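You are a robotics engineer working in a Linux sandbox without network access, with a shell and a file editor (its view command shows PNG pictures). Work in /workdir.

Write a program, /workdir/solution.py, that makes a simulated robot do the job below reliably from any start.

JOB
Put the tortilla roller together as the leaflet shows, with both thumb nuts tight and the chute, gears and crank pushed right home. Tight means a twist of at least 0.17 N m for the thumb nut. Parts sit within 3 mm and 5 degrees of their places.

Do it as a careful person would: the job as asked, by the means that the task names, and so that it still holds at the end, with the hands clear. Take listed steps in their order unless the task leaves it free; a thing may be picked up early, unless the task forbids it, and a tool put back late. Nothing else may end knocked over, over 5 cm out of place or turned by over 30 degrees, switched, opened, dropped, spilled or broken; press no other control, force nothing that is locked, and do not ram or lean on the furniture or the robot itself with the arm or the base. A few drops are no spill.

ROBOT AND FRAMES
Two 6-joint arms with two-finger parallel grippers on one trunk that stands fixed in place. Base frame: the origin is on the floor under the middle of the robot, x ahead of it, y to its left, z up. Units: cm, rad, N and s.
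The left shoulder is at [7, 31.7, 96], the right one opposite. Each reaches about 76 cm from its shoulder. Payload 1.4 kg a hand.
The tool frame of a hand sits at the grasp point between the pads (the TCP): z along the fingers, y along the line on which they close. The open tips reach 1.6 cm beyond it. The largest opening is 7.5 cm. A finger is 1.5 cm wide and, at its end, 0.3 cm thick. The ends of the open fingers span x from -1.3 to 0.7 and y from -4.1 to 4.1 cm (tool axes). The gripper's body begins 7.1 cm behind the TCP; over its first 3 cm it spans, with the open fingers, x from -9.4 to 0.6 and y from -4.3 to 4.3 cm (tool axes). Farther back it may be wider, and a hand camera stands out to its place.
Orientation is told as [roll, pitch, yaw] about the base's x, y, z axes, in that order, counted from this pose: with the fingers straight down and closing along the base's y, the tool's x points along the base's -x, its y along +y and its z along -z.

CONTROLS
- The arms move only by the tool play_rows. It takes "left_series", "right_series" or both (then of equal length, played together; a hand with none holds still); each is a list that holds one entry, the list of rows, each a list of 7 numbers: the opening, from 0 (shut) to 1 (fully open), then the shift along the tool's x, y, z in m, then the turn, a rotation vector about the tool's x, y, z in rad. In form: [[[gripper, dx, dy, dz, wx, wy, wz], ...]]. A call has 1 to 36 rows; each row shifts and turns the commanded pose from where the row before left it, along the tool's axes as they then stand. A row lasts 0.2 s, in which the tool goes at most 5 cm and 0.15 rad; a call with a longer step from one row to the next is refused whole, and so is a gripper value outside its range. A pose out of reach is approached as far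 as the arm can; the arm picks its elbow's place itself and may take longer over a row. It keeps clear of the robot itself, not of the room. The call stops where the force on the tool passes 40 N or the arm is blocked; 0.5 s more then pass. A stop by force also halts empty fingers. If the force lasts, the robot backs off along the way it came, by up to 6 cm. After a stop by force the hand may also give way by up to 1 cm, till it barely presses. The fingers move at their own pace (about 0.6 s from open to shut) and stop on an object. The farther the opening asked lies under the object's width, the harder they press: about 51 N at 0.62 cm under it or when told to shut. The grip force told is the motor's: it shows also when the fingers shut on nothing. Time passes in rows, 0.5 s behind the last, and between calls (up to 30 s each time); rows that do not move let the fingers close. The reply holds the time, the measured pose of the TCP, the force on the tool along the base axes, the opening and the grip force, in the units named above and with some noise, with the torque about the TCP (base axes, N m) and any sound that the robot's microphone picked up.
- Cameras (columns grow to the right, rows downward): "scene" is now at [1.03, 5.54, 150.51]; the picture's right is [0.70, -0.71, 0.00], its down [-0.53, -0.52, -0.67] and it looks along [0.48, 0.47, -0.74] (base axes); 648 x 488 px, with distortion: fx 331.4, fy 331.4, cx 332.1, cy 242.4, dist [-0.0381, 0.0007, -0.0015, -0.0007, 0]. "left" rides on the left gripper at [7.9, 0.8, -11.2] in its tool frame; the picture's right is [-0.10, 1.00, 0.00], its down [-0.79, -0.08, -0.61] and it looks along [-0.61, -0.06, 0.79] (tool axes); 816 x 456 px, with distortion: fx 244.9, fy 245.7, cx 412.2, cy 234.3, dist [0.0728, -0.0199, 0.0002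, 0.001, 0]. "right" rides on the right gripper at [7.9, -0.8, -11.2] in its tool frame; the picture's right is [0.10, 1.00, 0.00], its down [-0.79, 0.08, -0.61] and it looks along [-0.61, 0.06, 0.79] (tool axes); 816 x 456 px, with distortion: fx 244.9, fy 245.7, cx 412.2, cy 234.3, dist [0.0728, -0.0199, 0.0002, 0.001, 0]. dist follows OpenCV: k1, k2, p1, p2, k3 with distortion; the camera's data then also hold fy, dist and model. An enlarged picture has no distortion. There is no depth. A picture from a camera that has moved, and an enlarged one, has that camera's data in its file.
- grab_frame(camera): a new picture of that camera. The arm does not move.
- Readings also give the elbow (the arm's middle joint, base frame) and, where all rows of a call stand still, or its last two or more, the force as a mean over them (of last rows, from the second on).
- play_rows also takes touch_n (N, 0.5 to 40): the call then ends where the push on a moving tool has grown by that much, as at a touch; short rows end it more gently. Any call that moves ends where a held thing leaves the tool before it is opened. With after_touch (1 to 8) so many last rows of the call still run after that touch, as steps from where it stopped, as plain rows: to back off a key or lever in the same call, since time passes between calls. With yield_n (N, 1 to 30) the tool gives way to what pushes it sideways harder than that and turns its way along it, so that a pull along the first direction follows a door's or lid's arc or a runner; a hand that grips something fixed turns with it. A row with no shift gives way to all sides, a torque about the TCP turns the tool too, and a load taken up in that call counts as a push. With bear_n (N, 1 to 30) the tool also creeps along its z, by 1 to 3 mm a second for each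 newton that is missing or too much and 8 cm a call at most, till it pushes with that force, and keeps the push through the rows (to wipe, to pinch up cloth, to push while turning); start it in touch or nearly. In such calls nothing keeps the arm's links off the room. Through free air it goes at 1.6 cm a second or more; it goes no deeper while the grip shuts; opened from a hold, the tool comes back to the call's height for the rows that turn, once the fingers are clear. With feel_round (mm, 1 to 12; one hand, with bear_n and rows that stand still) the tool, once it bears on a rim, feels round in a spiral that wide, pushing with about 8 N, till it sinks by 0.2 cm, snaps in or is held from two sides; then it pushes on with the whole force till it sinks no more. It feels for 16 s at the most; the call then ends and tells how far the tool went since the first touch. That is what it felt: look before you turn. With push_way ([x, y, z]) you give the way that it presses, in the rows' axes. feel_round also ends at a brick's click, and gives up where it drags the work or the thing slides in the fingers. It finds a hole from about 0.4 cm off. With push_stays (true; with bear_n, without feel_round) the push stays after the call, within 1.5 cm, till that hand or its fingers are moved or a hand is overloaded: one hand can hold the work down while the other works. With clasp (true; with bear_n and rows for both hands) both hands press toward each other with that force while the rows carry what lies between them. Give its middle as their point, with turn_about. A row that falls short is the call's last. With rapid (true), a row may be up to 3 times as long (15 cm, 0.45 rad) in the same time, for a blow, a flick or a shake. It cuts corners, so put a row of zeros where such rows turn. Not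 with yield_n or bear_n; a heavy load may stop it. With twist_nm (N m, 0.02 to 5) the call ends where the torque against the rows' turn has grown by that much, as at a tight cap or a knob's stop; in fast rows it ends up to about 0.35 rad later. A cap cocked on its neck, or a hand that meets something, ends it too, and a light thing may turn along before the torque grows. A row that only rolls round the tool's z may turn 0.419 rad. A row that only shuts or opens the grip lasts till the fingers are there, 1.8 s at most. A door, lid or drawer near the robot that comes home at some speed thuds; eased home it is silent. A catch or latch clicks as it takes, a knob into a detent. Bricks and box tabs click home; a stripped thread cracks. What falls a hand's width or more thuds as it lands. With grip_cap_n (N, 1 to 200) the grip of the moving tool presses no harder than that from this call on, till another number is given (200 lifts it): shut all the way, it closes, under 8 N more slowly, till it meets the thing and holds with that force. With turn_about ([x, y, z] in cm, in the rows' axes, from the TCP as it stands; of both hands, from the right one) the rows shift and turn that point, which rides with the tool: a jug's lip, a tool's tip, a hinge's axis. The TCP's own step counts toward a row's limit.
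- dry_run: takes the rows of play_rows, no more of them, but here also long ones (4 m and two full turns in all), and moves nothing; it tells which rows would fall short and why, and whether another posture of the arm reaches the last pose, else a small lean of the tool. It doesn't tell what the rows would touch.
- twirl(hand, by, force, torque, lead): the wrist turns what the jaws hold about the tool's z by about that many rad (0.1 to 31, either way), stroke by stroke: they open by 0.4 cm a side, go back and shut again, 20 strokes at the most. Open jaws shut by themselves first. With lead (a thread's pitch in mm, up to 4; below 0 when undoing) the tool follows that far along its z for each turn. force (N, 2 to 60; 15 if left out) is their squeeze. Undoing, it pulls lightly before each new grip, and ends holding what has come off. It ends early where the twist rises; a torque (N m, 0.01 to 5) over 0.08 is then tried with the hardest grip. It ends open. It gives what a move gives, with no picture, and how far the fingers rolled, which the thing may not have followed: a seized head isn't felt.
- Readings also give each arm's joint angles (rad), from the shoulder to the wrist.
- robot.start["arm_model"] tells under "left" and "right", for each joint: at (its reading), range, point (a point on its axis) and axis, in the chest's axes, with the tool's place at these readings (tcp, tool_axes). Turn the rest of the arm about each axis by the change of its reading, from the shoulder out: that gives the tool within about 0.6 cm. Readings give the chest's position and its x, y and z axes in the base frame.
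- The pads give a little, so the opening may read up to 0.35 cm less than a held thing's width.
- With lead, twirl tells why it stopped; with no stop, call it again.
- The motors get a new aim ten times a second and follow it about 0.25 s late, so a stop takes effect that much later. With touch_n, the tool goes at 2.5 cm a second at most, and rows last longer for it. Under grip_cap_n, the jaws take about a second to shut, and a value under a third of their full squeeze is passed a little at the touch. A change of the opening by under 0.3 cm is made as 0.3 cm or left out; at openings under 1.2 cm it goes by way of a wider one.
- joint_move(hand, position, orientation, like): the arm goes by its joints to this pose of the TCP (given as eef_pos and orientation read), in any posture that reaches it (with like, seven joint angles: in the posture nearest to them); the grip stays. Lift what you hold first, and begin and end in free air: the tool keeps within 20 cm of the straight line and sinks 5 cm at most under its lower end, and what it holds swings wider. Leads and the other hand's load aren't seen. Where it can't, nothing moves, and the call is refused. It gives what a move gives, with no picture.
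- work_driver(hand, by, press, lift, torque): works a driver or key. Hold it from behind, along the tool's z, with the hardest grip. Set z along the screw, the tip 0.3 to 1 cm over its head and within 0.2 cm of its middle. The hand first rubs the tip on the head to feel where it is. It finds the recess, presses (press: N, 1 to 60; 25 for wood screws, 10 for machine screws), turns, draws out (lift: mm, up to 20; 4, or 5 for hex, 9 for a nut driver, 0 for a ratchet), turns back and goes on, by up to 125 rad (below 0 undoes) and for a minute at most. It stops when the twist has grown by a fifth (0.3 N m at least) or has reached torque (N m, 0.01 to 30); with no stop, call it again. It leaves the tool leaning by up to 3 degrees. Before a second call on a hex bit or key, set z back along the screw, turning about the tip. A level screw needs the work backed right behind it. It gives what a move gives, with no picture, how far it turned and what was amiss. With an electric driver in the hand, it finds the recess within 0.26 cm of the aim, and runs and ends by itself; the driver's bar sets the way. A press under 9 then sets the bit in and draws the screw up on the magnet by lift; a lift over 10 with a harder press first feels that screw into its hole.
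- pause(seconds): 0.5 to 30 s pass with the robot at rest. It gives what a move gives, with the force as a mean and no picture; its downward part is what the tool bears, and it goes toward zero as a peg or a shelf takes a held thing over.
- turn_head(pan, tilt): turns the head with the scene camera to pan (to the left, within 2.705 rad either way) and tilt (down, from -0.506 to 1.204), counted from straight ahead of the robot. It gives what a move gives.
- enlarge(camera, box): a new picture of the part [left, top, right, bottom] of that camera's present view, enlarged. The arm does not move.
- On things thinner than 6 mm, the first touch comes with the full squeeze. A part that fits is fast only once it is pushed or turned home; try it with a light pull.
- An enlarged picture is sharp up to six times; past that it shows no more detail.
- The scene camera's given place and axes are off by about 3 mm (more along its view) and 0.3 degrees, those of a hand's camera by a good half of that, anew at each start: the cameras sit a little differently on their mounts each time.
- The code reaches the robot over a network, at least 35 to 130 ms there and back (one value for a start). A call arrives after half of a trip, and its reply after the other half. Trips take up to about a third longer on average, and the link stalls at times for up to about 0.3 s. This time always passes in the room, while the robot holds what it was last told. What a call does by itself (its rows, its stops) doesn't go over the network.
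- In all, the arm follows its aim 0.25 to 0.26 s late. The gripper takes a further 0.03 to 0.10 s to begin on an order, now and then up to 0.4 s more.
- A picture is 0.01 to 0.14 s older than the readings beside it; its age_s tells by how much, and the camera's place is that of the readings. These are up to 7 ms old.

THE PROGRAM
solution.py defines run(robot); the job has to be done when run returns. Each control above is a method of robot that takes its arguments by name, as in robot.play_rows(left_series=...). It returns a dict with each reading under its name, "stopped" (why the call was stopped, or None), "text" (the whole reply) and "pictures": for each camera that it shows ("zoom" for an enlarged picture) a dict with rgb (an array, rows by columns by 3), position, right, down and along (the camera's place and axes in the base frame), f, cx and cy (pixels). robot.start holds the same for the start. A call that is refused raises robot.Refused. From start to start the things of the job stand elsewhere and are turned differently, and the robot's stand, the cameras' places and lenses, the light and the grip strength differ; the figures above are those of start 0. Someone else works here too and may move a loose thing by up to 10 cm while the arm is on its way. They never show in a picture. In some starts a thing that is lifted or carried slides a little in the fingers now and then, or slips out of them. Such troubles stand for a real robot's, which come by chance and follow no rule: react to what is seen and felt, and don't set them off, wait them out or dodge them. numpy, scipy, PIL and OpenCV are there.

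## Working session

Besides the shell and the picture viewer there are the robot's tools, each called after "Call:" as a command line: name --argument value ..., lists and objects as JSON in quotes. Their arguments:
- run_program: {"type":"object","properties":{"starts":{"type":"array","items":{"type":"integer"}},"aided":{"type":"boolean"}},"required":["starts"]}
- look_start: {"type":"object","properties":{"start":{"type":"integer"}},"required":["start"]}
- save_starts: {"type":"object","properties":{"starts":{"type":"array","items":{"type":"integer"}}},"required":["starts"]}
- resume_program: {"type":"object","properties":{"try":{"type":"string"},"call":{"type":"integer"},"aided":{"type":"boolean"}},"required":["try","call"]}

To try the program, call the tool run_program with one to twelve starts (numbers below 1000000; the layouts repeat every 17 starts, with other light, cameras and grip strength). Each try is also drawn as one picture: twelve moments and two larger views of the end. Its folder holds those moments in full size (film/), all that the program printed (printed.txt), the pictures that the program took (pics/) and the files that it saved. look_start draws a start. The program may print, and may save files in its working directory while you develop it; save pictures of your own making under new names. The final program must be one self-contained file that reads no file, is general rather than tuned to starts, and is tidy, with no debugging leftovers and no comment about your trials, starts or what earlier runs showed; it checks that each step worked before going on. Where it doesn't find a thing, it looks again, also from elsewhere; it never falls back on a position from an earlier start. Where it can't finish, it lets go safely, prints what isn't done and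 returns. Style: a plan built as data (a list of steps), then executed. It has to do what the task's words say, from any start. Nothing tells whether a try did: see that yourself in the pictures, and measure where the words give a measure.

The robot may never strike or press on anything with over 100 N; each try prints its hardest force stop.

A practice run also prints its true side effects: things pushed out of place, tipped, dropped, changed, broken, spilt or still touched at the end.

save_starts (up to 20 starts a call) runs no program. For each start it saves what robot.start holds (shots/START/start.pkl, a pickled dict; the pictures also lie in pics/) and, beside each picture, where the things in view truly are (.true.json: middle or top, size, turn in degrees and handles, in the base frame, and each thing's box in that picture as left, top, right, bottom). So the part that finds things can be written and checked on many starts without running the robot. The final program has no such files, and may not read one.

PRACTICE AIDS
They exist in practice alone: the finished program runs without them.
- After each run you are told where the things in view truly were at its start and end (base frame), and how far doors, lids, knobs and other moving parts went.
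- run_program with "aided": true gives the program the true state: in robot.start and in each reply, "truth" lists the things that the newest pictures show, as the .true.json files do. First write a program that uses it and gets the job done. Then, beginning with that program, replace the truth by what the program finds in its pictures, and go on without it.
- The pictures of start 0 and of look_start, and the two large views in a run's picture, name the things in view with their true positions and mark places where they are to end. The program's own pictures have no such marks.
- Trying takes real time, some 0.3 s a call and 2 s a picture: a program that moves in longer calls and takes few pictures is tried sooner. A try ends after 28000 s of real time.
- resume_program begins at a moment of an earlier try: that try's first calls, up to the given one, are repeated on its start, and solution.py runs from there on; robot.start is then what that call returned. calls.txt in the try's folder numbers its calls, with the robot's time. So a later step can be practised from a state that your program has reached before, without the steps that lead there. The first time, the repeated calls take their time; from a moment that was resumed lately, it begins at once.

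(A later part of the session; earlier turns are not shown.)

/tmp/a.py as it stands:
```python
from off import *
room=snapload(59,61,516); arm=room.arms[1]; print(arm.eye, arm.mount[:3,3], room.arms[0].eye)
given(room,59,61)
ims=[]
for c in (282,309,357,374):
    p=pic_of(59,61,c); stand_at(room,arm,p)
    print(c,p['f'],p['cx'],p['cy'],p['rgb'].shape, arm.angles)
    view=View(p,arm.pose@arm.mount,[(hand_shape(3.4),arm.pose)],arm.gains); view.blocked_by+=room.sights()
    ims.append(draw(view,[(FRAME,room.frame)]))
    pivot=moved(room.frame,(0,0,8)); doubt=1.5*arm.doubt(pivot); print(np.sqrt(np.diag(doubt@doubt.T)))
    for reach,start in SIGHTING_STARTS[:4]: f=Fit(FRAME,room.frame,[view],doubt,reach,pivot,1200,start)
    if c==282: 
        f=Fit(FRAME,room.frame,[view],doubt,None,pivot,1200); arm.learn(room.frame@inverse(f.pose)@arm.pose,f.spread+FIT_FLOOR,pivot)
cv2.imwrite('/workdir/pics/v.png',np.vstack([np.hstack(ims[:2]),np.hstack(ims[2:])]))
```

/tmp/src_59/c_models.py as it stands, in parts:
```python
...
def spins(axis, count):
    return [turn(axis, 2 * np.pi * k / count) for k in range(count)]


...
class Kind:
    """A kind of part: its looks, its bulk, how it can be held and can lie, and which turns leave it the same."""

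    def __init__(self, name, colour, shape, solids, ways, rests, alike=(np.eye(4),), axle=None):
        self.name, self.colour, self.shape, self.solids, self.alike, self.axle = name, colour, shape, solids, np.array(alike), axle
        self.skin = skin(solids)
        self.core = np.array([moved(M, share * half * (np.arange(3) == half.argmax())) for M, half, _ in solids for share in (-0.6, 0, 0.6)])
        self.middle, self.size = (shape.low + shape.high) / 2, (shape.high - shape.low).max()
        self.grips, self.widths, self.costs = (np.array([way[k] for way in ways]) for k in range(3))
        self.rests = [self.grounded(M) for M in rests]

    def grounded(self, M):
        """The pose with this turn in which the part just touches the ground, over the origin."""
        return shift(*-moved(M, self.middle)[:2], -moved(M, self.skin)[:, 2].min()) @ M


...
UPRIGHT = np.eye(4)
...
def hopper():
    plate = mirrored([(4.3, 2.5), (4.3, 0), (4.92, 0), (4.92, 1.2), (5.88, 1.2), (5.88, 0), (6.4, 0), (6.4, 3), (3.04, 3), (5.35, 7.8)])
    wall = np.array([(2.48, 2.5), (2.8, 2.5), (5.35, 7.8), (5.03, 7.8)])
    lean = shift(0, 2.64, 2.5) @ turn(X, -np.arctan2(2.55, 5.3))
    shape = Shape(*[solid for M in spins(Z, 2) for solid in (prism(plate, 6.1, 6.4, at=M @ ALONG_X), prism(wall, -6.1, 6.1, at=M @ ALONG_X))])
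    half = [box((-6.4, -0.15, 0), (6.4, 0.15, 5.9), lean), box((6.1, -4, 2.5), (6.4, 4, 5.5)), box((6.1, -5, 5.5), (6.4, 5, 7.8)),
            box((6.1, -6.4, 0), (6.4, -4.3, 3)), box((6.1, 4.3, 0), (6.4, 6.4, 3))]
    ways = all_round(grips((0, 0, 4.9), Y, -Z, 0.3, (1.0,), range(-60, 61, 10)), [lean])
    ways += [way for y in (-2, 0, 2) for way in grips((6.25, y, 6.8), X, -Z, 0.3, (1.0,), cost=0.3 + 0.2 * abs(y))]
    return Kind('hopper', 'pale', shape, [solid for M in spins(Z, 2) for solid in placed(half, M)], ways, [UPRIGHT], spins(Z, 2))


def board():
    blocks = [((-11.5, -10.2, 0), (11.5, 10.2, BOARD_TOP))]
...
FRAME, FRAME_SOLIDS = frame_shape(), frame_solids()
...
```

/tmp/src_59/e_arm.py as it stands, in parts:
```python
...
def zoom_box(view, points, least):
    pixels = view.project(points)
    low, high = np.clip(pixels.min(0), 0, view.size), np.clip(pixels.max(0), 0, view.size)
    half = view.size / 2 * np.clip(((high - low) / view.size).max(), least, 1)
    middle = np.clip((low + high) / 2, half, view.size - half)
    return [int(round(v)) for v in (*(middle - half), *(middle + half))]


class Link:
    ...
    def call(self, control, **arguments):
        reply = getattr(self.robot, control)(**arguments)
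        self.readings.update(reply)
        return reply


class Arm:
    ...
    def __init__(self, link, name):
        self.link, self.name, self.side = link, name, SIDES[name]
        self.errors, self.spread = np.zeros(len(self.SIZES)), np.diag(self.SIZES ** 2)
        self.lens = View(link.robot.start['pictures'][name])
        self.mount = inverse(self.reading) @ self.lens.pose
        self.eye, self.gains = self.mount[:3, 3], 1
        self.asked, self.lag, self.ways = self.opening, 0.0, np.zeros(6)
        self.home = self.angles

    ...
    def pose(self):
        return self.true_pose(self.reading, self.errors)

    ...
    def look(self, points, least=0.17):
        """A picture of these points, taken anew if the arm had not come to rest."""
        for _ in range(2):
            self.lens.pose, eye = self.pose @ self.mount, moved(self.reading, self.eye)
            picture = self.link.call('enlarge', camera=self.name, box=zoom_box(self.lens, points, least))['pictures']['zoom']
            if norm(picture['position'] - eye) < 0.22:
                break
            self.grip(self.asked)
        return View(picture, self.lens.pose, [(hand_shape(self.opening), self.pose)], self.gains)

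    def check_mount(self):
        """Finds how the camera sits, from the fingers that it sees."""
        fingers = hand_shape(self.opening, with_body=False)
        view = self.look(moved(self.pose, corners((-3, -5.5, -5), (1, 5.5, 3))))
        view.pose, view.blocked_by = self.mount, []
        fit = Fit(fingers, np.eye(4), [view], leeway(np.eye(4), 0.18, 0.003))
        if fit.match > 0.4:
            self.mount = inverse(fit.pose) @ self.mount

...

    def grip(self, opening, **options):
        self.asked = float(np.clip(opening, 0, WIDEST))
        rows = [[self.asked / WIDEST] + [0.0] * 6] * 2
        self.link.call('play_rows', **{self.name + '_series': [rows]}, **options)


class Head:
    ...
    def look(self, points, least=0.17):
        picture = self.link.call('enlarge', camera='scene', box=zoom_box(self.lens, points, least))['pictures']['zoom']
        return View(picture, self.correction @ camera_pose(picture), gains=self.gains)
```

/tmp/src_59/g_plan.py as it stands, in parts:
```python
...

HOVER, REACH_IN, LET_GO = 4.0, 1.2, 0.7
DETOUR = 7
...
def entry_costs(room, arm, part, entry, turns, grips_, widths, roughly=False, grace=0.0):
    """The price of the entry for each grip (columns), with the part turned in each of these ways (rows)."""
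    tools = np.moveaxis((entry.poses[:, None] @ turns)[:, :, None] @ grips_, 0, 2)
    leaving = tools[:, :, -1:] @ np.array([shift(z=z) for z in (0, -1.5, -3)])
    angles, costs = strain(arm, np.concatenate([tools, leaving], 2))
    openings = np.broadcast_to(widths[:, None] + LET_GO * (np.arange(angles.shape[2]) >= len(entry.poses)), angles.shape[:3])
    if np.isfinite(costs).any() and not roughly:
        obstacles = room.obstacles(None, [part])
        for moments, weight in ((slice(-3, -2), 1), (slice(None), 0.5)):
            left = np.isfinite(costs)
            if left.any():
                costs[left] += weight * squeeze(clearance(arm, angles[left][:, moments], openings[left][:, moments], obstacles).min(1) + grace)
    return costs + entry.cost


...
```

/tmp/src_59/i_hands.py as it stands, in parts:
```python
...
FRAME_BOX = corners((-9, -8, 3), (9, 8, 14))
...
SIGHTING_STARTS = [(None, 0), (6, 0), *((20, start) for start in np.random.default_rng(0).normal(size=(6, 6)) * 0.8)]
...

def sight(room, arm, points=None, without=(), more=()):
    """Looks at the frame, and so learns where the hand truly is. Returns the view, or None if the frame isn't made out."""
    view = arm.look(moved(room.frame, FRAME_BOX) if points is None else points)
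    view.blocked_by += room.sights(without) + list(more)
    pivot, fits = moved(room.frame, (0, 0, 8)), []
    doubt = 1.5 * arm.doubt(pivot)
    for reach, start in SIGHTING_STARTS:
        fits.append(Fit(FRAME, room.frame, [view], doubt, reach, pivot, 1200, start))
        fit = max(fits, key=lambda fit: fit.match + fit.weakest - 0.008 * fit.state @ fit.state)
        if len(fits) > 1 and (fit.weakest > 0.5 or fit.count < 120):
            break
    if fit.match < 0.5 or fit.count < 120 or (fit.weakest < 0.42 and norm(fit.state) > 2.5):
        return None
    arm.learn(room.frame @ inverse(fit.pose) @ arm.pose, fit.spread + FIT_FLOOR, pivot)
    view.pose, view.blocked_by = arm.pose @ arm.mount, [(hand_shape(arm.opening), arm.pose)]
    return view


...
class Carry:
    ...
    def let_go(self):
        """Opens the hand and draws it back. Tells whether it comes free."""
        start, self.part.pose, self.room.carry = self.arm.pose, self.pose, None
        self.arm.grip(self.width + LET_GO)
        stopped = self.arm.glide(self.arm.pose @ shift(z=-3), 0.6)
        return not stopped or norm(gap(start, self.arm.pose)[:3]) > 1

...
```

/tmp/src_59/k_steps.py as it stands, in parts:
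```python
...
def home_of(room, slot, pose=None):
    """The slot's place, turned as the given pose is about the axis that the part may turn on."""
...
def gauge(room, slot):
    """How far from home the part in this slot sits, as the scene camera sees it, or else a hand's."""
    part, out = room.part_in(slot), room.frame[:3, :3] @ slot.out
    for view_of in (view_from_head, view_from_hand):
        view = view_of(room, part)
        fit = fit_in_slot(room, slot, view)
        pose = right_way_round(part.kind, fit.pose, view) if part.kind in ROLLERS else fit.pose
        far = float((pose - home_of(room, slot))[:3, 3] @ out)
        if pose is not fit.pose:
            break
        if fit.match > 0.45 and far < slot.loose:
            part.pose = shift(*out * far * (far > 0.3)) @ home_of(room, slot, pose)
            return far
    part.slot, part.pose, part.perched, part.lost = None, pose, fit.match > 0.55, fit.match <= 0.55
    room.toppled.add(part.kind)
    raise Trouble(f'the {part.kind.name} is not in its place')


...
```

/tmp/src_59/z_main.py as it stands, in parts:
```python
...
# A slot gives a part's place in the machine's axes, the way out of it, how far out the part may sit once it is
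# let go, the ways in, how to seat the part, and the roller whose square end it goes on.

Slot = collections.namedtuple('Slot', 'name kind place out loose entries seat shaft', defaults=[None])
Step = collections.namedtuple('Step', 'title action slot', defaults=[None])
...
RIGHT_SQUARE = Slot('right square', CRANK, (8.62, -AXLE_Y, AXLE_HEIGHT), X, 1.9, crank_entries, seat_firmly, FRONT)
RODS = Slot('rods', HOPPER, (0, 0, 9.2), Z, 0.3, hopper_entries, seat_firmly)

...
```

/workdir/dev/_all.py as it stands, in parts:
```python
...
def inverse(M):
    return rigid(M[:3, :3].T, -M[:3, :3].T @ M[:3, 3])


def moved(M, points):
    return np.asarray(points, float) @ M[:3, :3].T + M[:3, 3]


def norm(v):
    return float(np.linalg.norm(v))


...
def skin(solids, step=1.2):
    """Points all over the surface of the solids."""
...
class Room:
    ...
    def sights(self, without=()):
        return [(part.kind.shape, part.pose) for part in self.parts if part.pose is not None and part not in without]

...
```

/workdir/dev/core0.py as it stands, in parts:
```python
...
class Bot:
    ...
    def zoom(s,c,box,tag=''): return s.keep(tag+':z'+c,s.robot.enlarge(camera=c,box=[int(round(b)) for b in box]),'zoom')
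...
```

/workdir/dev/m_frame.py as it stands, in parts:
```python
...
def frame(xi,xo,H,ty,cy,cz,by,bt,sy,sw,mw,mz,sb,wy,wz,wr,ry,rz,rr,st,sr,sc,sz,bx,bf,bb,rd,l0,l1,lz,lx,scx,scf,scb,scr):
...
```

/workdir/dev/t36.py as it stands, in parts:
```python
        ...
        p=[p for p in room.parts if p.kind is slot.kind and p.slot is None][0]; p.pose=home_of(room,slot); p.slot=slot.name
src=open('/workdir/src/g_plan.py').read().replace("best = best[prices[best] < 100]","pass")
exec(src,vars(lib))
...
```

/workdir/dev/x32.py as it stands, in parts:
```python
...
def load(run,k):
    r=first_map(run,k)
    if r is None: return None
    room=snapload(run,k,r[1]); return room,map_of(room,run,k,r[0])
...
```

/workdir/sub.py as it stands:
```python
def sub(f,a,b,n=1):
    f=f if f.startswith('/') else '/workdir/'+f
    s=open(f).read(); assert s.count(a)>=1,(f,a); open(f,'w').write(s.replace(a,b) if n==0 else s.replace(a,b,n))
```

View /workdir/pics/v.png

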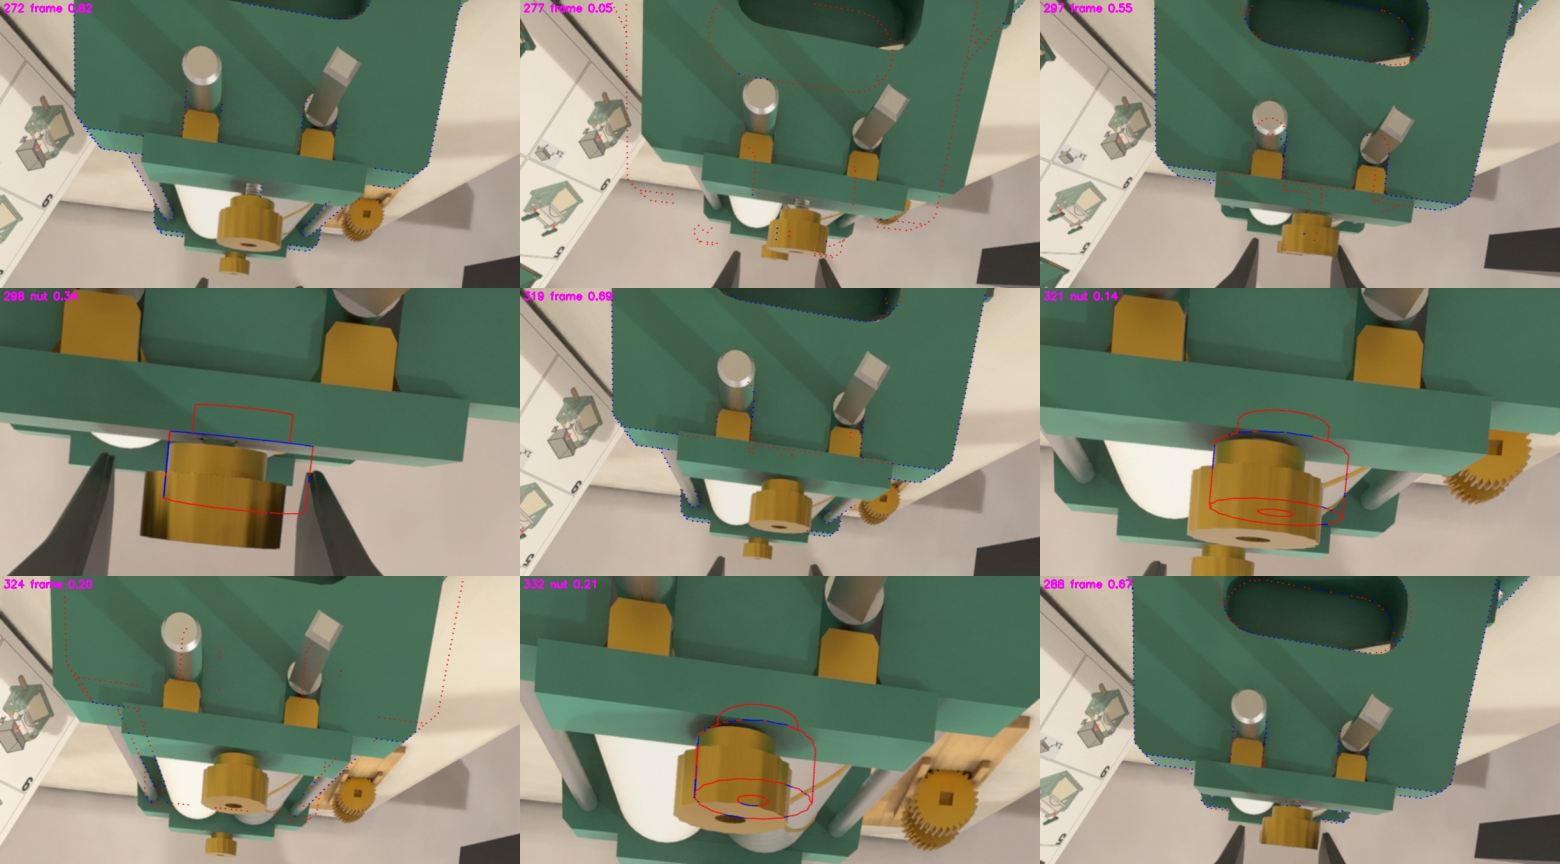

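```bash
cd /tmp/w; PYTHONPATH=/workdir/dev:$PYTHONPATH python /tmp/a.py
```

```text
[  7.898  -0.846 -11.091] [  7.746  -0.734 -10.811] [  7.869   0.811 -11.188]
282 574.9 395.1 525.9 (453, 816, 3) [ 0.367  0.974  0.832  0.91  -0.881 -1.047]
[0.301 0.241 0.392 0.009 0.014 0.009]
   fit#1 frame m=0.72 w=0.68 n=363 d=[-0.17  0.18 -0.24] [-0.   0.7  0.3] 0.3s
   fit#2 frame m=0.73 w=0.68 n=366 d=[-0.17  0.18 -0.24] [-0.   0.7  0.3] 0.1s
   fit#3 frame m=0.73 w=0.68 n=366 d=[-0.17  0.18 -0.24] [-0.   0.7  0.3] 0.1s
   fit#4 frame m=0.72 w=0.68 n=365 d=[-0.17  0.18 -0.24] [-0.   0.7  0.3] 0.1s
   fit#5 frame m=0.72 w=0.68 n=363 d=[-0.17  0.18 -0.24] [-0.   0.7  0.3] 0.1s
309 520.8 407.2 475.2 (453, 816, 3) [ 0.358  0.962  0.95   0.778 -0.888 -1.033]
[0.187 0.122 0.203 0.005 0.008 0.005]
   fit#6 frame m=0.05 w=0.04 n=381 d=[ 0.23 -0.01  0.06] [ 0.  -0.6  0.1] 0.2s
   fit#7 frame m=0.08 w=0.04 n=421 d=[ 0.01  0.05 -0.14] [ 0.1  0.9 -0.7] 0.1s
   fit#8 frame m=0.05 w=0.03 n=348 d=[-0.05  0.35  0.42] [0.5 0.1 0. ] 0.1s
   fit#9 frame m=0.05 w=0.03 n=355 d=[-0.05  0.33  0.44] [0.5 0.  0.1] 0.1s
357 493.8 402.7 450.6 (453, 816, 3) [ 0.359  0.972  0.971  0.737 -0.903 -1.018]
[0.201 0.135 0.234 0.006 0.01  0.005]
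   fit#10 frame m=0.27 w=0.15 n=465 d=[-0.55 -0.24  0.09] [-0.4  1.5 -0.4] 0.3s
   fit#11 frame m=0.07 w=0.05 n=413 d=[-0.03 -0.03  0.14] [-0.3 -0.  -0.2] 0.1s
   fit#12 frame m=0.15 w=0.08 n=427 d=[-0.49 -0.    0.12] [-0.1  1.1 -0.2] 0.1s
   fit#13 frame m=0.06 w=0.04 n=392 d=[ 0.34 -0.09  0.19] [-0.4 -0.6 -0.3] 0.1s
374 555.5 388.3 508.0 (453, 816, 3) [ 0.36   1.004  0.807  0.917 -0.881 -1.049]
[0.248 0.177 0.301 0.007 0.012 0.007]
   fit#14 frame m=0.38 w=0.25 n=371 d=[-0.44 -0.04 -0.46] [-2.   0.8  0.1] 0.2s
   fit#15 frame m=0.10 w=0.05 n=405 d=[ 0.14 -0.47 -0.19] [-1.6  0.8 -1.2] 0.1s
   fit#16 frame m=0.37 w=0.24 n=371 d=[-0.44 -0.04 -0.46] [-2.   0.8  0.1] 0.1s
   fit#17 frame m=0.32 w=0.23 n=380 d=[-0.44 -0.11 -0.67] [-0.4  1.2  0.1] 0.1s
```

View /workdir/pics/v.png

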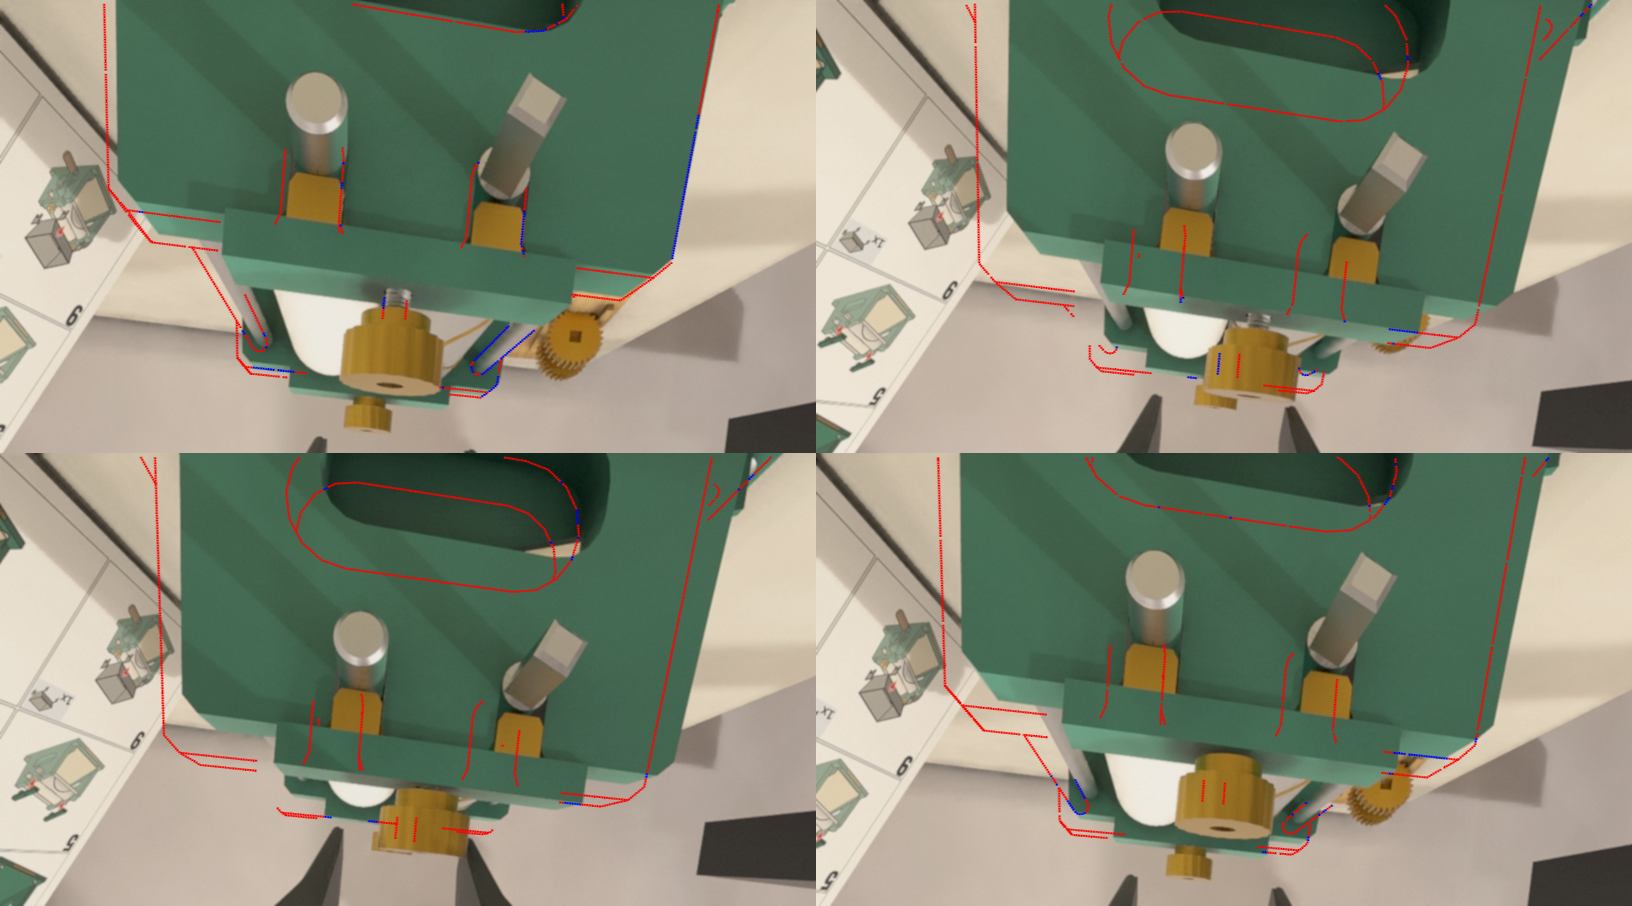

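```bash
cd /workdir; cat > /tmp/b.py <<'E'
import json,glob,numpy as np,pickle,re,sys
for d in sorted(glob.glob('/workdir/runs/05[59]_start*/')):
    calls=[l.split() for l in open(d+'calls.txt') if l[0].isdigit()]
    pc=[c for c in calls if c[3]=='enlarge']; fs=sorted(glob.glob(d+'pics/*zoom.json'))
    if len(pc)!=len(fs): print(d,'mismatch'); continue
    J={int(c[0]):json.load(open(f)) for c,f in zip(pc,fs)}
    out=[]; 
    for k,j in J.items():
        if j['position'][2]<140 and k-1 not in J:
            n=k+1 if k+1 in J else k+2 if k+2 in J and float(calls[k+1][1])-float(calls[k-1][1])<1.3 else None
            if n and J[n]['position'][2]<140: out.append((np.linalg.norm(np.subtract(j['position'],J[n]['position'])),k,n-k))
    o=np.array(out); ages=[j['age_s'] for j in J.values() if j['position'][2]<140]
    L=open(d+'log.txt').read(); fails=len(re.findall(r'(?:   fit#\d+ frame.*\n){7,}',L))
    print(d[-12:],len(o),'retried',int((o[:,2]==2).sum()),'pct',np.percentile(o[:,0],[50,75,90]).round(2),'>.08 unretried',[(int(k),round(x,2)) for x,k,n in o if x>.08 and n==1],'age',np.percentile(ages,[50,100]),'fails',fails)
E
python /tmp/b.py | cut -c1-260
```

```text
055_start42/ 34 retried 6 pct [0.02 0.07 0.43] >.08 unretried [(38, np.float64(0.11)), (457, np.float64(0.16)), (481, np.float64(0.08))] age [0.038 0.055] fails 1
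055_start43/ 24 retried 4 pct [0.01 0.01 0.03] >.08 unretried [(326, np.float64(0.12))] age [0.034 0.053] fails 3
055_start44/ 71 retried 43 pct [0.01 0.05 0.19] >.08 unretried [(327, np.float64(0.19)), (350, np.float64(0.9)), (364, np.float64(0.16)), (377, np.float64(0.13)), (382, np.float64(0.13))] age [0.032 0.048] fails 12
055_start45/ 53 retried 23 pct [0.01 0.03 0.06] >.08 unretried [(301, np.float64(0.12))] age [0.083 0.101] fails 1
055_start47/ 48 retried 21 pct [0.01 0.03 0.1 ] >.08 unretried [(352, np.float64(0.16)), (370, np.float64(0.14)), (388, np.float64(0.16))] age [0.085 0.102] fails 2
055_start48/ 40 retried 14 pct [0.01 0.01 0.05] >.08 unretried [] age [0.039 0.057] fails 0
055_start49/ 11 retried 2 pct [0.   0.02 0.03] >.08 unretried [] age [0.036 0.051] fails 0
055_start50/ 39 retried 4 pct [0.01 0.02 0.06] >.08 unretried [] age [0.035 0.056] fails 0
055_start53/ 62 retried 42 pct [0.01 0.02 0.04] >.08 unretried [] age [0.125 0.143] fails 0
055_start68/ 31 retried 9 pct [0.01 0.03 0.13] >.08 unretried [] age [0.036 0.051] fails 1
059_start52/ 54 retried 26 pct [0.01 0.02 0.05] >.08 unretried [] age [0.041 0.056] fails 0
059_start54/ 74 retried 33 pct [0.01 0.01 0.02] >.08 unretried [(240, np.float64(0.29))] age [0.039 0.055] fails 1
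059_start55/ 50 retried 30 pct [0.01 0.02 0.06] >.08 unretried [] age [0.031 0.051] fails 0
059_start56/ 33 retried 1 pct [0.01 0.02 0.05] >.08 unretried [(484, np.float64(0.1)), (567, np.float64(0.31))] age [0.037 0.054] fails 1
059_start57/ 39 retried 20 pct [0.01 0.04 0.35] >.08 unretried [(198, np.float64(0.08)), (268, np.float64(0.11))] age [0.03  0.049] fails 2
059_start58/ 44 retried 6 pct [0.01 0.02 0.04] >.08 unretried [] age [0.04  0.057] fails 1
059_start59/ 43 retried 7 pct [0.01 0.02 0.08] >.08 unretried [(364, np.float64(0.08))] age [0.03  0.046] fails 4
059_start60/ 53 retried 21 pct [0.01 0.03 0.05] >.08 unretried [(553, np.float64(0.14))] age [0.039 0.057] fails 9
059_start61/ 39 retried 14 pct [0.01 0.08 0.43] >.08 unretried [(309, np.float64(0.18)), (357, np.float64(0.11)), (374, np.float64(0.13))] age [0.032 0.049] fails 6
059_start62/ 54 retried 21 pct [0.01 0.01 0.04] >.08 unretried [] age [0.079 0.096] fails 1
```

```bash
cd /workdir; for k in 52 54 55 56 57 58 59 60 61 62; do echo "--- $k"; awk '/^== set the hopper/{f=1} f' runs/059_start$k/log.txt | awk '/entry/{e=$0} /let go/{g=1; print e} g' | grep -E "entry|hopper|call.* p=" | cut -c1-120 | sed 's/tq=.*//' | grep -v "p=\[[12]"; done
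```

```text
--- 52
 entry final=True cost=0.0 p=[ 0.7 -4.9 16.2] z=[-0.76  0.28 -0.58] y=[ 0.   -0.9  -0.44]
   call601 right {} p=[50.1, 7.69, 90.87] f=[0.5, -0.1, 0.7] 
   call602 right {} p=[49.32, 5.45, 92.63] f=[2.2, 1.3, 0.3] 
   fit#651 hopper m=0.87 w=0.85 n=389 d=[ 0.02 -0.14  0.09] [0.2 0.1 0.2] 0.0s
   fit#652 hopper m=0.87 w=0.84 n=392 d=[ 0.02 -0.14  0.09] [0.2 0.1 0.2] 0.0s
   fit#653 hopper m=0.87 w=0.84 n=388 d=[ 0.01 -0.15 -0.35] [0.2 0.1 0.2] 0.0s
   fit#654 hopper m=0.86 w=0.84 n=390 d=[ 0.   -0.15 -0.78] [0.2 0.1 0.2] 0.0s
--- 54
 entry final=True cost=0.0 p=[ 0.4 -4.9 16.2] z=[-0.5   0.38 -0.78] y=[ 0.   -0.9  -0.44]
   call719 right {} p=[50.11, -2.25, 90.44] f=[1.4, 0.0, 1.1] 
   call720 right {} p=[49.02, -3.73, 92.78] f=[1.6, 1.4, -0.7] 
   fit#803 hopper m=0.84 w=0.78 n=384 d=[-0.02 -0.14  0.11] [-0.  -0.1  0.3] 0.0s
   fit#804 hopper m=0.84 w=0.78 n=383 d=[-0.02 -0.14  0.1 ] [-0.  -0.1  0.3] 0.0s
   fit#805 hopper m=0.84 w=0.78 n=383 d=[-0.03 -0.14 -0.34] [-0.  -0.1  0.3] 0.0s
   fit#806 hopper m=0.84 w=0.78 n=382 d=[-0.04 -0.14 -0.77] [-0.  -0.1  0.3] 0.0s
--- 55
 entry final=True cost=0.0 p=[ 0.6 -4.8 16.3] z=[-0.76  0.28 -0.58] y=[ 0.02 -0.9  -0.44]
   call591 right {} p=[50.08, 8.44, 91.18] f=[-2.5, -0.7, 0.2] 
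   call592 right {} p=[49.32, 6.07, 92.85] f=[0.4, -0.6, 0.0] 
   fit#630 hopper m=0.86 w=0.82 n=393 d=[ 0.02 -0.1  -0.03] [ 0.2 -0.  -0.1] 0.0s
   fit#631 hopper m=0.86 w=0.82 n=393 d=[ 0.03 -0.1   0.02] [ 0.2 -0.  -0.1] 0.0s
   fit#632 hopper m=0.85 w=0.81 n=392 d=[ 0.02 -0.11 -0.43] [ 0.1 -0.  -0.1] 0.0s
   fit#633 hopper m=0.86 w=0.82 n=391 d=[ 0.01 -0.11 -0.86] [ 0.2 -0.  -0.1] 0.0s
--- 56
 entry final=True cost=0.0 p=[ 6.2 -0.7 16. ] z=[-0.    0.87 -0.5 ] y=[-1. -0.  0.]
   call700 right {} p=[54.46, 1.8, 89.96] f=[0.1, 0.4, 0.9] 
   call701 right {} p=[51.96, 1.79, 91.4] f=[-0.1, -0.4, -2.2] 
   fit#739 hopper m=0.87 w=0.86 n=391 d=[0.05 0.08 0.04] [ 0.2 -0.   0.2] 0.0s
   fit#740 hopper m=0.87 w=0.86 n=391 d=[0.05 0.08 0.04] [ 0.2 -0.   0.2] 0.0s
   fit#741 hopper m=0.87 w=0.85 n=389 d=[ 0.04  0.09 -0.4 ] [0.2 0.  0.2] 0.0s
   fit#742 hopper m=0.87 w=0.84 n=390 d=[ 0.03  0.08 -0.84] [ 0.2 -0.   0.2] 0.0s
--- 57
 entry final=True cost=0.0 p=[ 0.5 -4.9 16.5] z=[-0.5   0.38 -0.78] y=[ 0.01 -0.9  -0.44]
   call592 right {} p=[50.03, 3.44, 91.37] f=[-0.6, -0.8, 0.7] 
   call593 right {} p=[49.03, 1.86, 93.77] f=[1.9, 2.3, 0.2] 
   fit#678 hopper m=0.86 w=0.82 n=384 d=[-0.03 -0.2   0.12] [ 0.  -0.1  0.3] 0.0s
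   fit#679 hopper m=0.86 w=0.82 n=384 d=[-0.03 -0.2   0.09] [ 0.  -0.1  0.3] 0.0s
   fit#680 hopper m=0.86 w=0.82 n=383 d=[-0.03 -0.2  -0.36] [ 0.  -0.1  0.4] 0.0s
   fit#681 hopper m=0.86 w=0.82 n=381 d=[-0.04 -0.2  -0.8 ] [ 0.  -0.1  0.4] 0.0s
--- 58
 entry final=True cost=0.0 p=[ 0.5 -4.9 16.3] z=[-0.5   0.38 -0.78] y=[ 0.   -0.9  -0.43]
   call669 right {} p=[50.1, 2.51, 90.2] f=[-0.4, -0.6, 0.0] 
   call670 right {} p=[49.07, 0.95, 92.5] f=[2.9, 2.0, -0.5] 
   fit#806 hopper m=0.85 w=0.81 n=381 d=[-0.03  0.01  0.2 ] [-0.1 -0.   0.4] 0.0s
   fit#807 hopper m=0.85 w=0.80 n=381 d=[-0.03  0.01  0.08] [-0.1  0.   0.4] 0.0s
   fit#808 hopper m=0.85 w=0.80 n=385 d=[-0.04  0.01 -0.35] [-0.1 -0.   0.4] 0.0s
   fit#809 hopper m=0.85 w=0.80 n=384 d=[-0.05  0.01 -0.8 ] [-0.1  0.   0.4] 0.0s
--- 59
 entry final=True cost=0.0 p=[ 0.5 -4.9 16.4] z=[-0.65  0.33 -0.69] y=[ 0.   -0.9  -0.43]
   call595 right {} p=[49.76, 8.49, 92.6] f=[0.9, 0.9, -0.8] 
   call596 right {} p=[48.68, 6.56, 94.64] f=[1.9, 2.7, -1.0] 
   fit#705 hopper m=0.86 w=0.83 n=372 d=[-0.01 -0.15  0.07] [-0.1 -0.  -0.2] 0.1s
   fit#706 hopper m=0.86 w=0.83 n=372 d=[-0.01 -0.15  0.11] [-0.1 -0.  -0.2] 0.0s
   fit#707 hopper m=0.86 w=0.83 n=392 d=[-0.01 -0.14 -0.33] [-0. -0. -0.] 0.0s
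   fit#708 hopper m=0.86 w=0.83 n=376 d=[-0.03 -0.16 -0.76] [-0.2 -0.  -0.2] 0.0s
--- 60
 entry final=True cost=0.0 p=[ 6.2 -0.7 16. ] z=[-0.01  0.86 -0.5 ] y=[-1.   -0.01  0.  ]
   call668 right {} p=[54.68, 2.16, 90.41] f=[-1.2, -1.9, -0.7] 
   call669 right {} p=[52.0, 2.26, 91.78] f=[3.6, 2.4, -0.5] 
   fit#824 hopper m=0.86 w=0.83 n=390 d=[-0.01  0.25  0.  ] [ 0.2  0.  -0.1] 0.0s
   fit#825 hopper m=0.86 w=0.83 n=388 d=[-0.01  0.25  0.03] [ 0.3  0.1 -0.1] 0.0s
   fit#826 hopper m=0.86 w=0.83 n=389 d=[-0.02  0.25 -0.41] [ 0.2  0.1 -0.1] 0.0s
   fit#827 hopper m=0.86 w=0.82 n=390 d=[-0.03  0.25 -0.85] [ 0.2  0.1 -0.1] 0.0s
--- 61
 entry final=True cost=0.0 p=[ 0.6 -5.  16.5] z=[-0.34  0.41 -0.85] y=[ 0.   -0.9  -0.44]
   call590 right {} p=[50.3, 6.57, 89.88] f=[-1.9, -2.1, 1.2] 
   call591 right {} p=[49.11, 5.66, 92.26] f=[3.7, 3.3, 0.9] 
   fit#702 hopper m=0.87 w=0.85 n=391 d=[ 0.01 -0.13  0.07] [ 0.1 -0.1  0.5] 0.0s
   fit#703 hopper m=0.87 w=0.85 n=391 d=[ 0.01 -0.13  0.05] [ 0.1 -0.1  0.5] 0.0s
   fit#704 hopper m=0.87 w=0.85 n=391 d=[-0.01 -0.13 -0.38] [ 0.1 -0.1  0.5] 0.0s
   fit#705 hopper m=0.87 w=0.85 n=390 d=[-0.02 -0.14 -0.82] [ 0.1 -0.1  0.5] 0.1s
--- 62
 entry final=True cost=0.0 p=[ 0.6 -4.8 16.4] z=[-0.76  0.28 -0.58] y=[ 0.01 -0.9  -0.44]
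   call647 right {} p=[49.41, 8.38, 91.86] f=[0.6, 1.1, 0.3] 
   call648 right {} p=[48.67, 5.92, 93.59] f=[3.1, 2.9, -0.6] 
   fit#750 hopper m=0.87 w=0.85 n=392 d=[ 0.02 -0.17  0.04] [ 0.  -0.   0.1] 0.0s
   fit#751 hopper m=0.87 w=0.85 n=392 d=[ 0.02 -0.17  0.07] [ 0.  -0.   0.1] 0.0s
   fit#752 hopper m=0.87 w=0.84 n=391 d=[ 0.   -0.17 -0.36] [ 0.1 -0.   0.1] 0.0s
   fit#753 hopper m=0.87 w=0.85 n=392 d=[ 0.   -0.17 -0.81] [ 0.  -0.   0.1] 0.0s
```

```bash
cd /workdir; python - <<'E'
from sub import sub
sub('src/e_arm.py','''        self.eye, self.gains = self.mount[:3, 3], 1
''','''        self.eye, self.gains = None, 1
''')
sub('src/e_arm.py','''        for _ in range(2):
            self.lens.pose, eye = self.pose @ self.mount, moved(self.reading, self.eye)
            picture = self.link.call('enlarge', camera=self.name, box=zoom_box(self.lens, points, least))['pictures']['zoom']
            if norm(picture['position'] - eye) < 0.22:
                break
            self.grip(self.asked)
''','''        for again in range(3):
            if again:
                self.rest()
            self.lens.pose, eye = self.pose @ self.mount, moved(self.reading, self.eye)
            picture = self.link.call('enlarge', camera=self.name, box=zoom_box(self.lens, points, least))['pictures']['zoom']
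            if norm(picture['position'] - eye) < 0.06:
                break
''')
sub('src/e_arm.py','''        """Finds how the camera sits, from the fingers that it sees."""
        fingers =''','''        """Notes where the camera is said to sit, and finds how it truly sits from the fingers that it sees."""
        self.rest()
        self.eye = moved(inverse(self.reading), self.link.call('grab_frame', camera=self.name)['pictures'][self.name]['position'])
        fingers =''')
sub('src/e_arm.py','''        self.link.call('play_rows', **{self.name + '_series': [rows]}, **options)

''','''        self.link.call('play_rows', **{self.name + '_series': [rows]})

    def rest(self):
        self.grip(self.asked)

''')
sub('src/e_arm.py','def grip(self, opening, **options):','def grip(self, opening):')
sub('src/i_hands.py','''def sight(room, arm, points=None, without=(), more=()):
    """Looks at the frame, and so learns where the hand truly is. Returns the view, or None if the frame isn't made out."""
    view = arm.look(moved(room.frame, FRAME_BOX) if points is None else points)
    view.blocked_by += room.sights(without) + list(more)
    pivot, fits = moved(room.frame, (0, 0, 8)), []
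    doubt = 1.5 * arm.doubt(pivot)
    for reach, start in SIGHTING_STARTS:
        fits.append(Fit(FRAME, room.frame, [view], doubt, reach, pivot, 1200, start))
        fit = max(fits, key=lambda fit: fit.match + fit.weakest - 0.008 * fit.state @ fit.state)
        if len(fits) > 1 and (fit.weakest > 0.5 or fit.count < 120):
            break
    if fit.match''','''def fit_frame(room, view, doubt, pivot):
    fits = []
    for reach, start in SIGHTING_STARTS:
        fits.append(Fit(FRAME, room.frame, [view], doubt, reach, pivot, 1200, start))
        fit = max(fits, key=lambda fit: fit.match + fit.weakest - 0.008 * fit.state @ fit.state)
        if len(fits) > 1 and (fit.weakest > 0.5 or fit.count < 120):
            break
    return fit


def sight(room, arm, points=None, without=(), more=()):
    """Looks at the frame, twice if it surprises, and so learns where the hand truly is.
    Returns the view, or None if the frame isn't made out."""
    pivot = moved(room.frame, (0, 0, 8))
    for again in range(2):
        if again:
            arm.rest()
        view = arm.look(moved(room.frame, FRAME_BOX) if points is None else points)
        view.blocked_by += room.sights(without) + list(more)
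        fit = fit_frame(room, view, 1.5 * arm.doubt(pivot), pivot)
        if fit.count < 120 or (fit.match > 0.5 and norm(fit.state) < 2.5):
            break
    if fit.match''')
sub('src/c_models.py','''    """A kind of part: its looks, its bulk, how it can be held and can lie, and which turns leave it the same."""

    def __init__(self, name, colour, shape, solids, ways, rests, alike=(np.eye(4),), axle=None):
        self.name, self.colour, self.shape, self.solids, self.alike, self.axle = name, colour, shape, solids, np.array(alike), axle
        self.skin = skin(solids)
''','''    """A kind of part: its looks, its bulk, how it can be held and can lie, which turns leave it the same,
    and by how much the hand opens to let it go."""

    def __init__(self, name, colour, shape, solids, ways, rests, alike=(np.eye(4),), axle=None, release=0.7):
        self.name, self.colour, self.shape, self.solids, self.alike, self.axle = name, colour, shape, solids, np.array(alike), axle
        self.skin, self.release = skin(solids), release
''')
sub('src/c_models.py','''ways, [UPRIGHT], spins(Z, 2))


def board''','''ways, [UPRIGHT], spins(Z, 2), release=2)


def board''')
sub('src/g_plan.py','HOVER, REACH_IN, LET_GO = 4.0, 1.2, 0.7','HOVER, REACH_IN = 4.0, 1.2')
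sub('src/g_plan.py','+ LET_GO * (','+ part.kind.release * (')
sub('src/i_hands.py','self.width + LET_GO','self.width + self.part.kind.release')
sub('src/k_steps.py','''        far = float((pose - home_of(room, slot))[:3, 3] @ out)
        if pose is not fit.pose:
            break
''','''        miss = moved(inverse(home_of(room, slot)), pose[:3, 3])
        far = float(miss @ slot.out)
        if pose is not fit.pose or (fit.match > 0.6 and abs(miss[0]) > slot.aside):
            break
''')
sub('src/z_main.py','''# let go, the ways in, how to seat the part, and the roller whose square end it goes on.

Slot = collections.namedtuple('Slot', 'name kind place out loose entries seat shaft', defaults=[None])''','''# let go, the ways in, how to seat the part, the roller whose square end it goes on, and how far aside it may sit.

Slot = collections.namedtuple('Slot', 'name kind place out loose entries seat shaft aside', defaults=[None, np.inf])''')
sub('src/z_main.py','hopper_entries, seat_firmly)','hopper_entries, seat_firmly, aside=0.21)')
E
grep -n "LET_GO\|\.grip(.*=" src/*.py dev/mock*.py | head; grep -n "eye\b" dev/mock*.py | head
for k in 54 57; do grep -B32 "^Setback" runs/059_start$k/log.txt | cut -c1-140 | tail -34; done
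```

```text
   fit#548 other m=0.62 w=0.52 n=416 d=[-0.05 -0.09  0.03] [0.2 0.1 0.2] 0.1s
   fit#549 other m=0.62 w=0.52 n=416 d=[-0.05 -0.09  0.03] [  0.2 -14.9   0.2] 0.1s
   fit#550 other m=0.30 w=0.26 n=424 d=[-0.12  0.06  0.14] [-0.5 21.   0.7] 0.1s
   fit#551 other m=0.37 w=0.29 n=420 d=[-0.12  0.08  0.1 ] [ 0.3 19.3  0.1] 0.1s
   fit#552 other m=0.37 w=0.29 n=419 d=[-0.11  0.08  0.09] [0.2 4.7 0. ] 0.1s
 square -15.1
   call569 right {} p=[48.96, -17.32, 90.7] f=[1.2, -0.3, 0.3] tq=[-0.01, 0.0, 0.02] o=2.15 g=0.0  
   call570 right {} p=[50.88, -15.86, 84.12] f=[-1.9, -0.6, 2.6] tq=[-0.04, 0.01, -0.01] o=2.15 g=0.0  
   call572 right {} p=[50.88, -15.86, 84.13] f=[-1.9, 0.3, 1.5] tq=[-0.03, -0.01, -0.01] o=2.15 g=0.2  
   call574 right {} p=[50.89, -15.86, 84.13] f=[-0.8, 0.7, 1.8] tq=[0.02, 0.03, -0.04] o=2.15 g=0.1  
   fit#553 frame m=0.77 w=0.73 n=517 d=[ 0.28 -0.03 -0.34] [-0.3  0.6 -1. ] 0.1s
   fit#554 frame m=0.77 w=0.74 n=512 d=[ 0.28 -0.03 -0.34] [-0.3  0.6 -1. ] 0.1s
   call575 right {} p=[51.44, -14.04, 83.77] f=[0.2, 0.6, 1.9] tq=[-0.01, 0.02, 0.08] o=2.15 g=0.1  
   call576 right {} p=[51.95, -12.97, 83.6] f=[-1.6, 0.2, 1.1] tq=[0.03, -0.01, 0.05] o=2.15 g=0.0  
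   call577 right {} p=[52.04, -12.96, 83.58] f=[-1.8, -1.0, 1.0] tq=[-0.16, 0.02, -0.01] o=0.81 g=53.2  
  grip 0.81
   call578 right {} p=[52.18, -12.92, 83.79] f=[-2.2, -1.0, -1.0] tq=[-0.28, 0.0, -0.03] o=0.81 g=53.5  
   call579 right {} p=[52.16, -12.93, 83.74] f=[-0.5, -0.1, -0.5] tq=[0.0, -0.01, -0.02] o=2.22 g=0.0  
   call580 right {} p=[50.95, -15.84, 84.78] f=[3.5, -0.3, -2.8] tq=[-0.08, 0.02, -0.07] o=2.22 g=0.1  
   call581 right {} p=[52.42, -17.54, 86.22] f=[1.2, -0.8, -1.6] tq=[0.02, 0.01, 0.0] o=7.51 g=0.1  
   call583 right {} p=[52.42, -17.54, 86.22] f=[0.1, 1.0, -1.3] tq=[-0.02, 0.01, -0.02] o=7.51 g=0.0  
   call585 right {} p=[52.42, -17.54, 86.23] f=[1.0, 0.6, -0.7] tq=[-0.02, 0.01, -0.02] o=7.51 g=0.0  
   fit#555 frame m=0.78 w=0.77 n=505 d=[ 0.16 -0.01 -0.01] [-0.1  0.1 -0.4] 0.1s
   fit#556 frame m=0.78 w=0.77 n=509 d=[ 0.16 -0.01 -0.  ] [-0.1  0.1 -0.4] 0.1s
   call587 right {} p=[52.43, -17.54, 86.23] f=[0.2, -0.1, -1.3] tq=[0.0, -0.03, -0.03] o=7.51 g=0.0  
   call589 right {} p=[52.43, -17.55, 86.24] f=[0.8, 0.2, -1.5] tq=[-0.03, -0.01, -0.01] o=7.51 g=0.0  
   fit#557 other m=0.35 w=0.27 n=433 d=[-0.12  0.28  0.04] [-0.  14.2  0.1] 0.1s
   fit#558 other m=0.46 w=0.23 n=436 d=[0.02 0.29 0.03] [ 0.2 13.8  0.3] 0.1s
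   fit#559 other m=0.46 w=0.23 n=436 d=[0.03 0.29 0.03] [ 0.2 -1.2  0.3] 0.1s
   fit#560 other m=0.47 w=0.24 n=435 d=[0.02 0.29 0.03] [  0.2 -16.2   0.3] 0.1s
   fit#561 other m=0.43 w=0.27 n=440 d=[0.05 0.05 0.01] [  0.1 -30.9  -0.1] 0.1s
   fit#562 other m=0.35 w=0.29 n=429 d=[-0.14  0.26  0.04] [ 0.2 28.6  0.2] 0.1s
Setback at "put the crank on the forming roller": the end of the roller is not made out.
 hold chute right cost=11.3 w=0.3 p=[28.1  0.6  4.5] z=[ 0.08  0.16 -0.98] y=[-0.9   0.44  0.  ]
== set the chute on the base (call 38, t=78, real 194)
 hold chute right cost=11.3 w=0.3 p=[28.1  0.6  4.5] z=[ 0.08  0.16 -0.98] y=[-0.9   0.44  0.  ]
   call39 right {} p=[54.74, -24.23, 82.23] f=[4.8, 0.5, -0.2] tq=[-0.01, 0.03, -0.03] o=3.25 g=0.1  
   fit#21 chute m=0.74 w=0.67 n=563 d=[-0.07 -0.31 -0.25] [-0.4 -0.1  0.1] 0.2s
 hold chute right cost=11.4 w=0.3 p=[28.4  0.5  4.3] z=[ 0.08  0.16 -0.98] y=[-0.9   0.43 -0.01]
   call41 right {} p=[54.97, -25.15, 80.3] f=[-3.3, -0.1, 0.5] tq=[-0.04, 0.02, -0.02] o=1.45 g=0.1  
   fit#22 chute m=0.69 w=0.59 n=568 d=[-0.06  0.02  0.01] [-0.3  0.3 -0.1] 0.1s
   call43 right {'touch_n': 20} p=[55.25, -25.1, 78.42] f=[4.5, 1.4, 1.9] tq=[0.01, 0.05, -0.04] o=1.45 g=0.6  
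   call44 right {} p=[55.26, -25.11, 78.4] f=[-0.6, 0.1, 1.3] tq=[-0.01, 0.03, 0.05] o=0.26 g=50.8  
  grip 0.26
   call45 right {} p=[55.07, -25.16, 79.77] f=[-1.3, -0.1, -3.5] tq=[-0.08, -0.05, -0.02] o=0.26 g=50.6  
   fit#23 chute m=0.73 w=0.57 n=543 d=[0.   0.05 0.01] [-0.2  0.4 -0.6] 0.1s
 entry final=False cost=0.7 p=[22.8 -1.6  4.4] z=[ 0.18  0.01 -0.98] y=[-0.01  1.    0.01]
   call47 right {} p=[52.88, -19.16, 81.54] f=[-4.5, -0.8, -2.2] tq=[0.02, 0.05, 0.02] o=0.26 g=51.6  
   fit#24 chute m=0.71 w=0.58 n=543 d=[ 0.   -0.   -0.02] [-0.   0.1 -0.1] 0.1s
   call49 right {'touch_n': 12} p=[53.24, -19.17, 78.54] f=[-0.2, -0.3, 1.3] tq=[-0.18, 0.12, 0.01] o=0.26 g=50.9  
  let go [21.99  5.15  0.04] [ 0.3 -0.1 89.9]
   call50 right {} p=[53.35, -19.13, 78.55] f=[-2.9, -1.3, 0.1] tq=[-0.05, 0.02, 0.0] o=0.9 g=0.0  
   call51 right {} p=[53.38, -18.65, 81.42] f=[-0.2, -0.6, -2.1] tq=[0.01, 0.02, 0.0] o=0.9 g=0.0  
 hold chute right cost=1.8 w=0.3 p=[26.8 -1.5  3.2] z=[-0.64  0.   -0.77] y=[-0. -1.  0.]
   call52 right {} p=[53.28, -26.15, 80.28] f=[-3.4, 0.6, 0.3] tq=[0.0, 0.03, -0.02] o=3.3 g=0.1  
   fit#25 chute m=0.89 w=0.87 n=567 d=[-0.05  0.45 -0.11] [0.2 0.5 0.2] 0.2s
 hold chute right cost=2.0 w=0.3 p=[26.4 -1.6  3.1] z=[-0.65 -0.01 -0.76] y=[ 0.   -1.    0.01]
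   call54 right {} p=[53.52, -24.24, 78.76] f=[-0.6, 0.1, 1.1] tq=[-0.01, 0.0, 0.04] o=1.5 g=0.1  
   fit#26 chute m=0.86 w=0.82 n=569 d=[ 0.04 -0.01 -0.04] [0.  0.1 0.1] 0.1s
   call56 right {'touch_n': 20} p=[53.42, -23.06, 77.01] f=[4.6, -2.0, 3.0] tq=[-0.04, -0.02, 0.01] o=1.5 g=0.1  
   call57 right {} p=[53.49, -23.05, 76.99] f=[3.7, -1.3, 3.8] tq=[-0.1, -0.03, 0.08] o=0.26 g=51.3  
  grip 0.26
   call58 right {} p=[53.05, -23.12, 78.22] f=[0.4, -0.7, -2.0] tq=[-0.03, 0.07, 0.0] o=0.26 g=51.1  
   fit#27 chute m=0.86 w=0.79 n=528 d=[-0.07  0.12  0.02] [-0.3  0.5 -0.6] 0.1s
 entry final=True cost=0.0 p=[ -6.5 -11.5   4.3] z=[ 0.    0.65 -0.76] y=[-1.   -0.01 -0.01]
Setback at "set the chute on the base": the right arm finds no free way.
```

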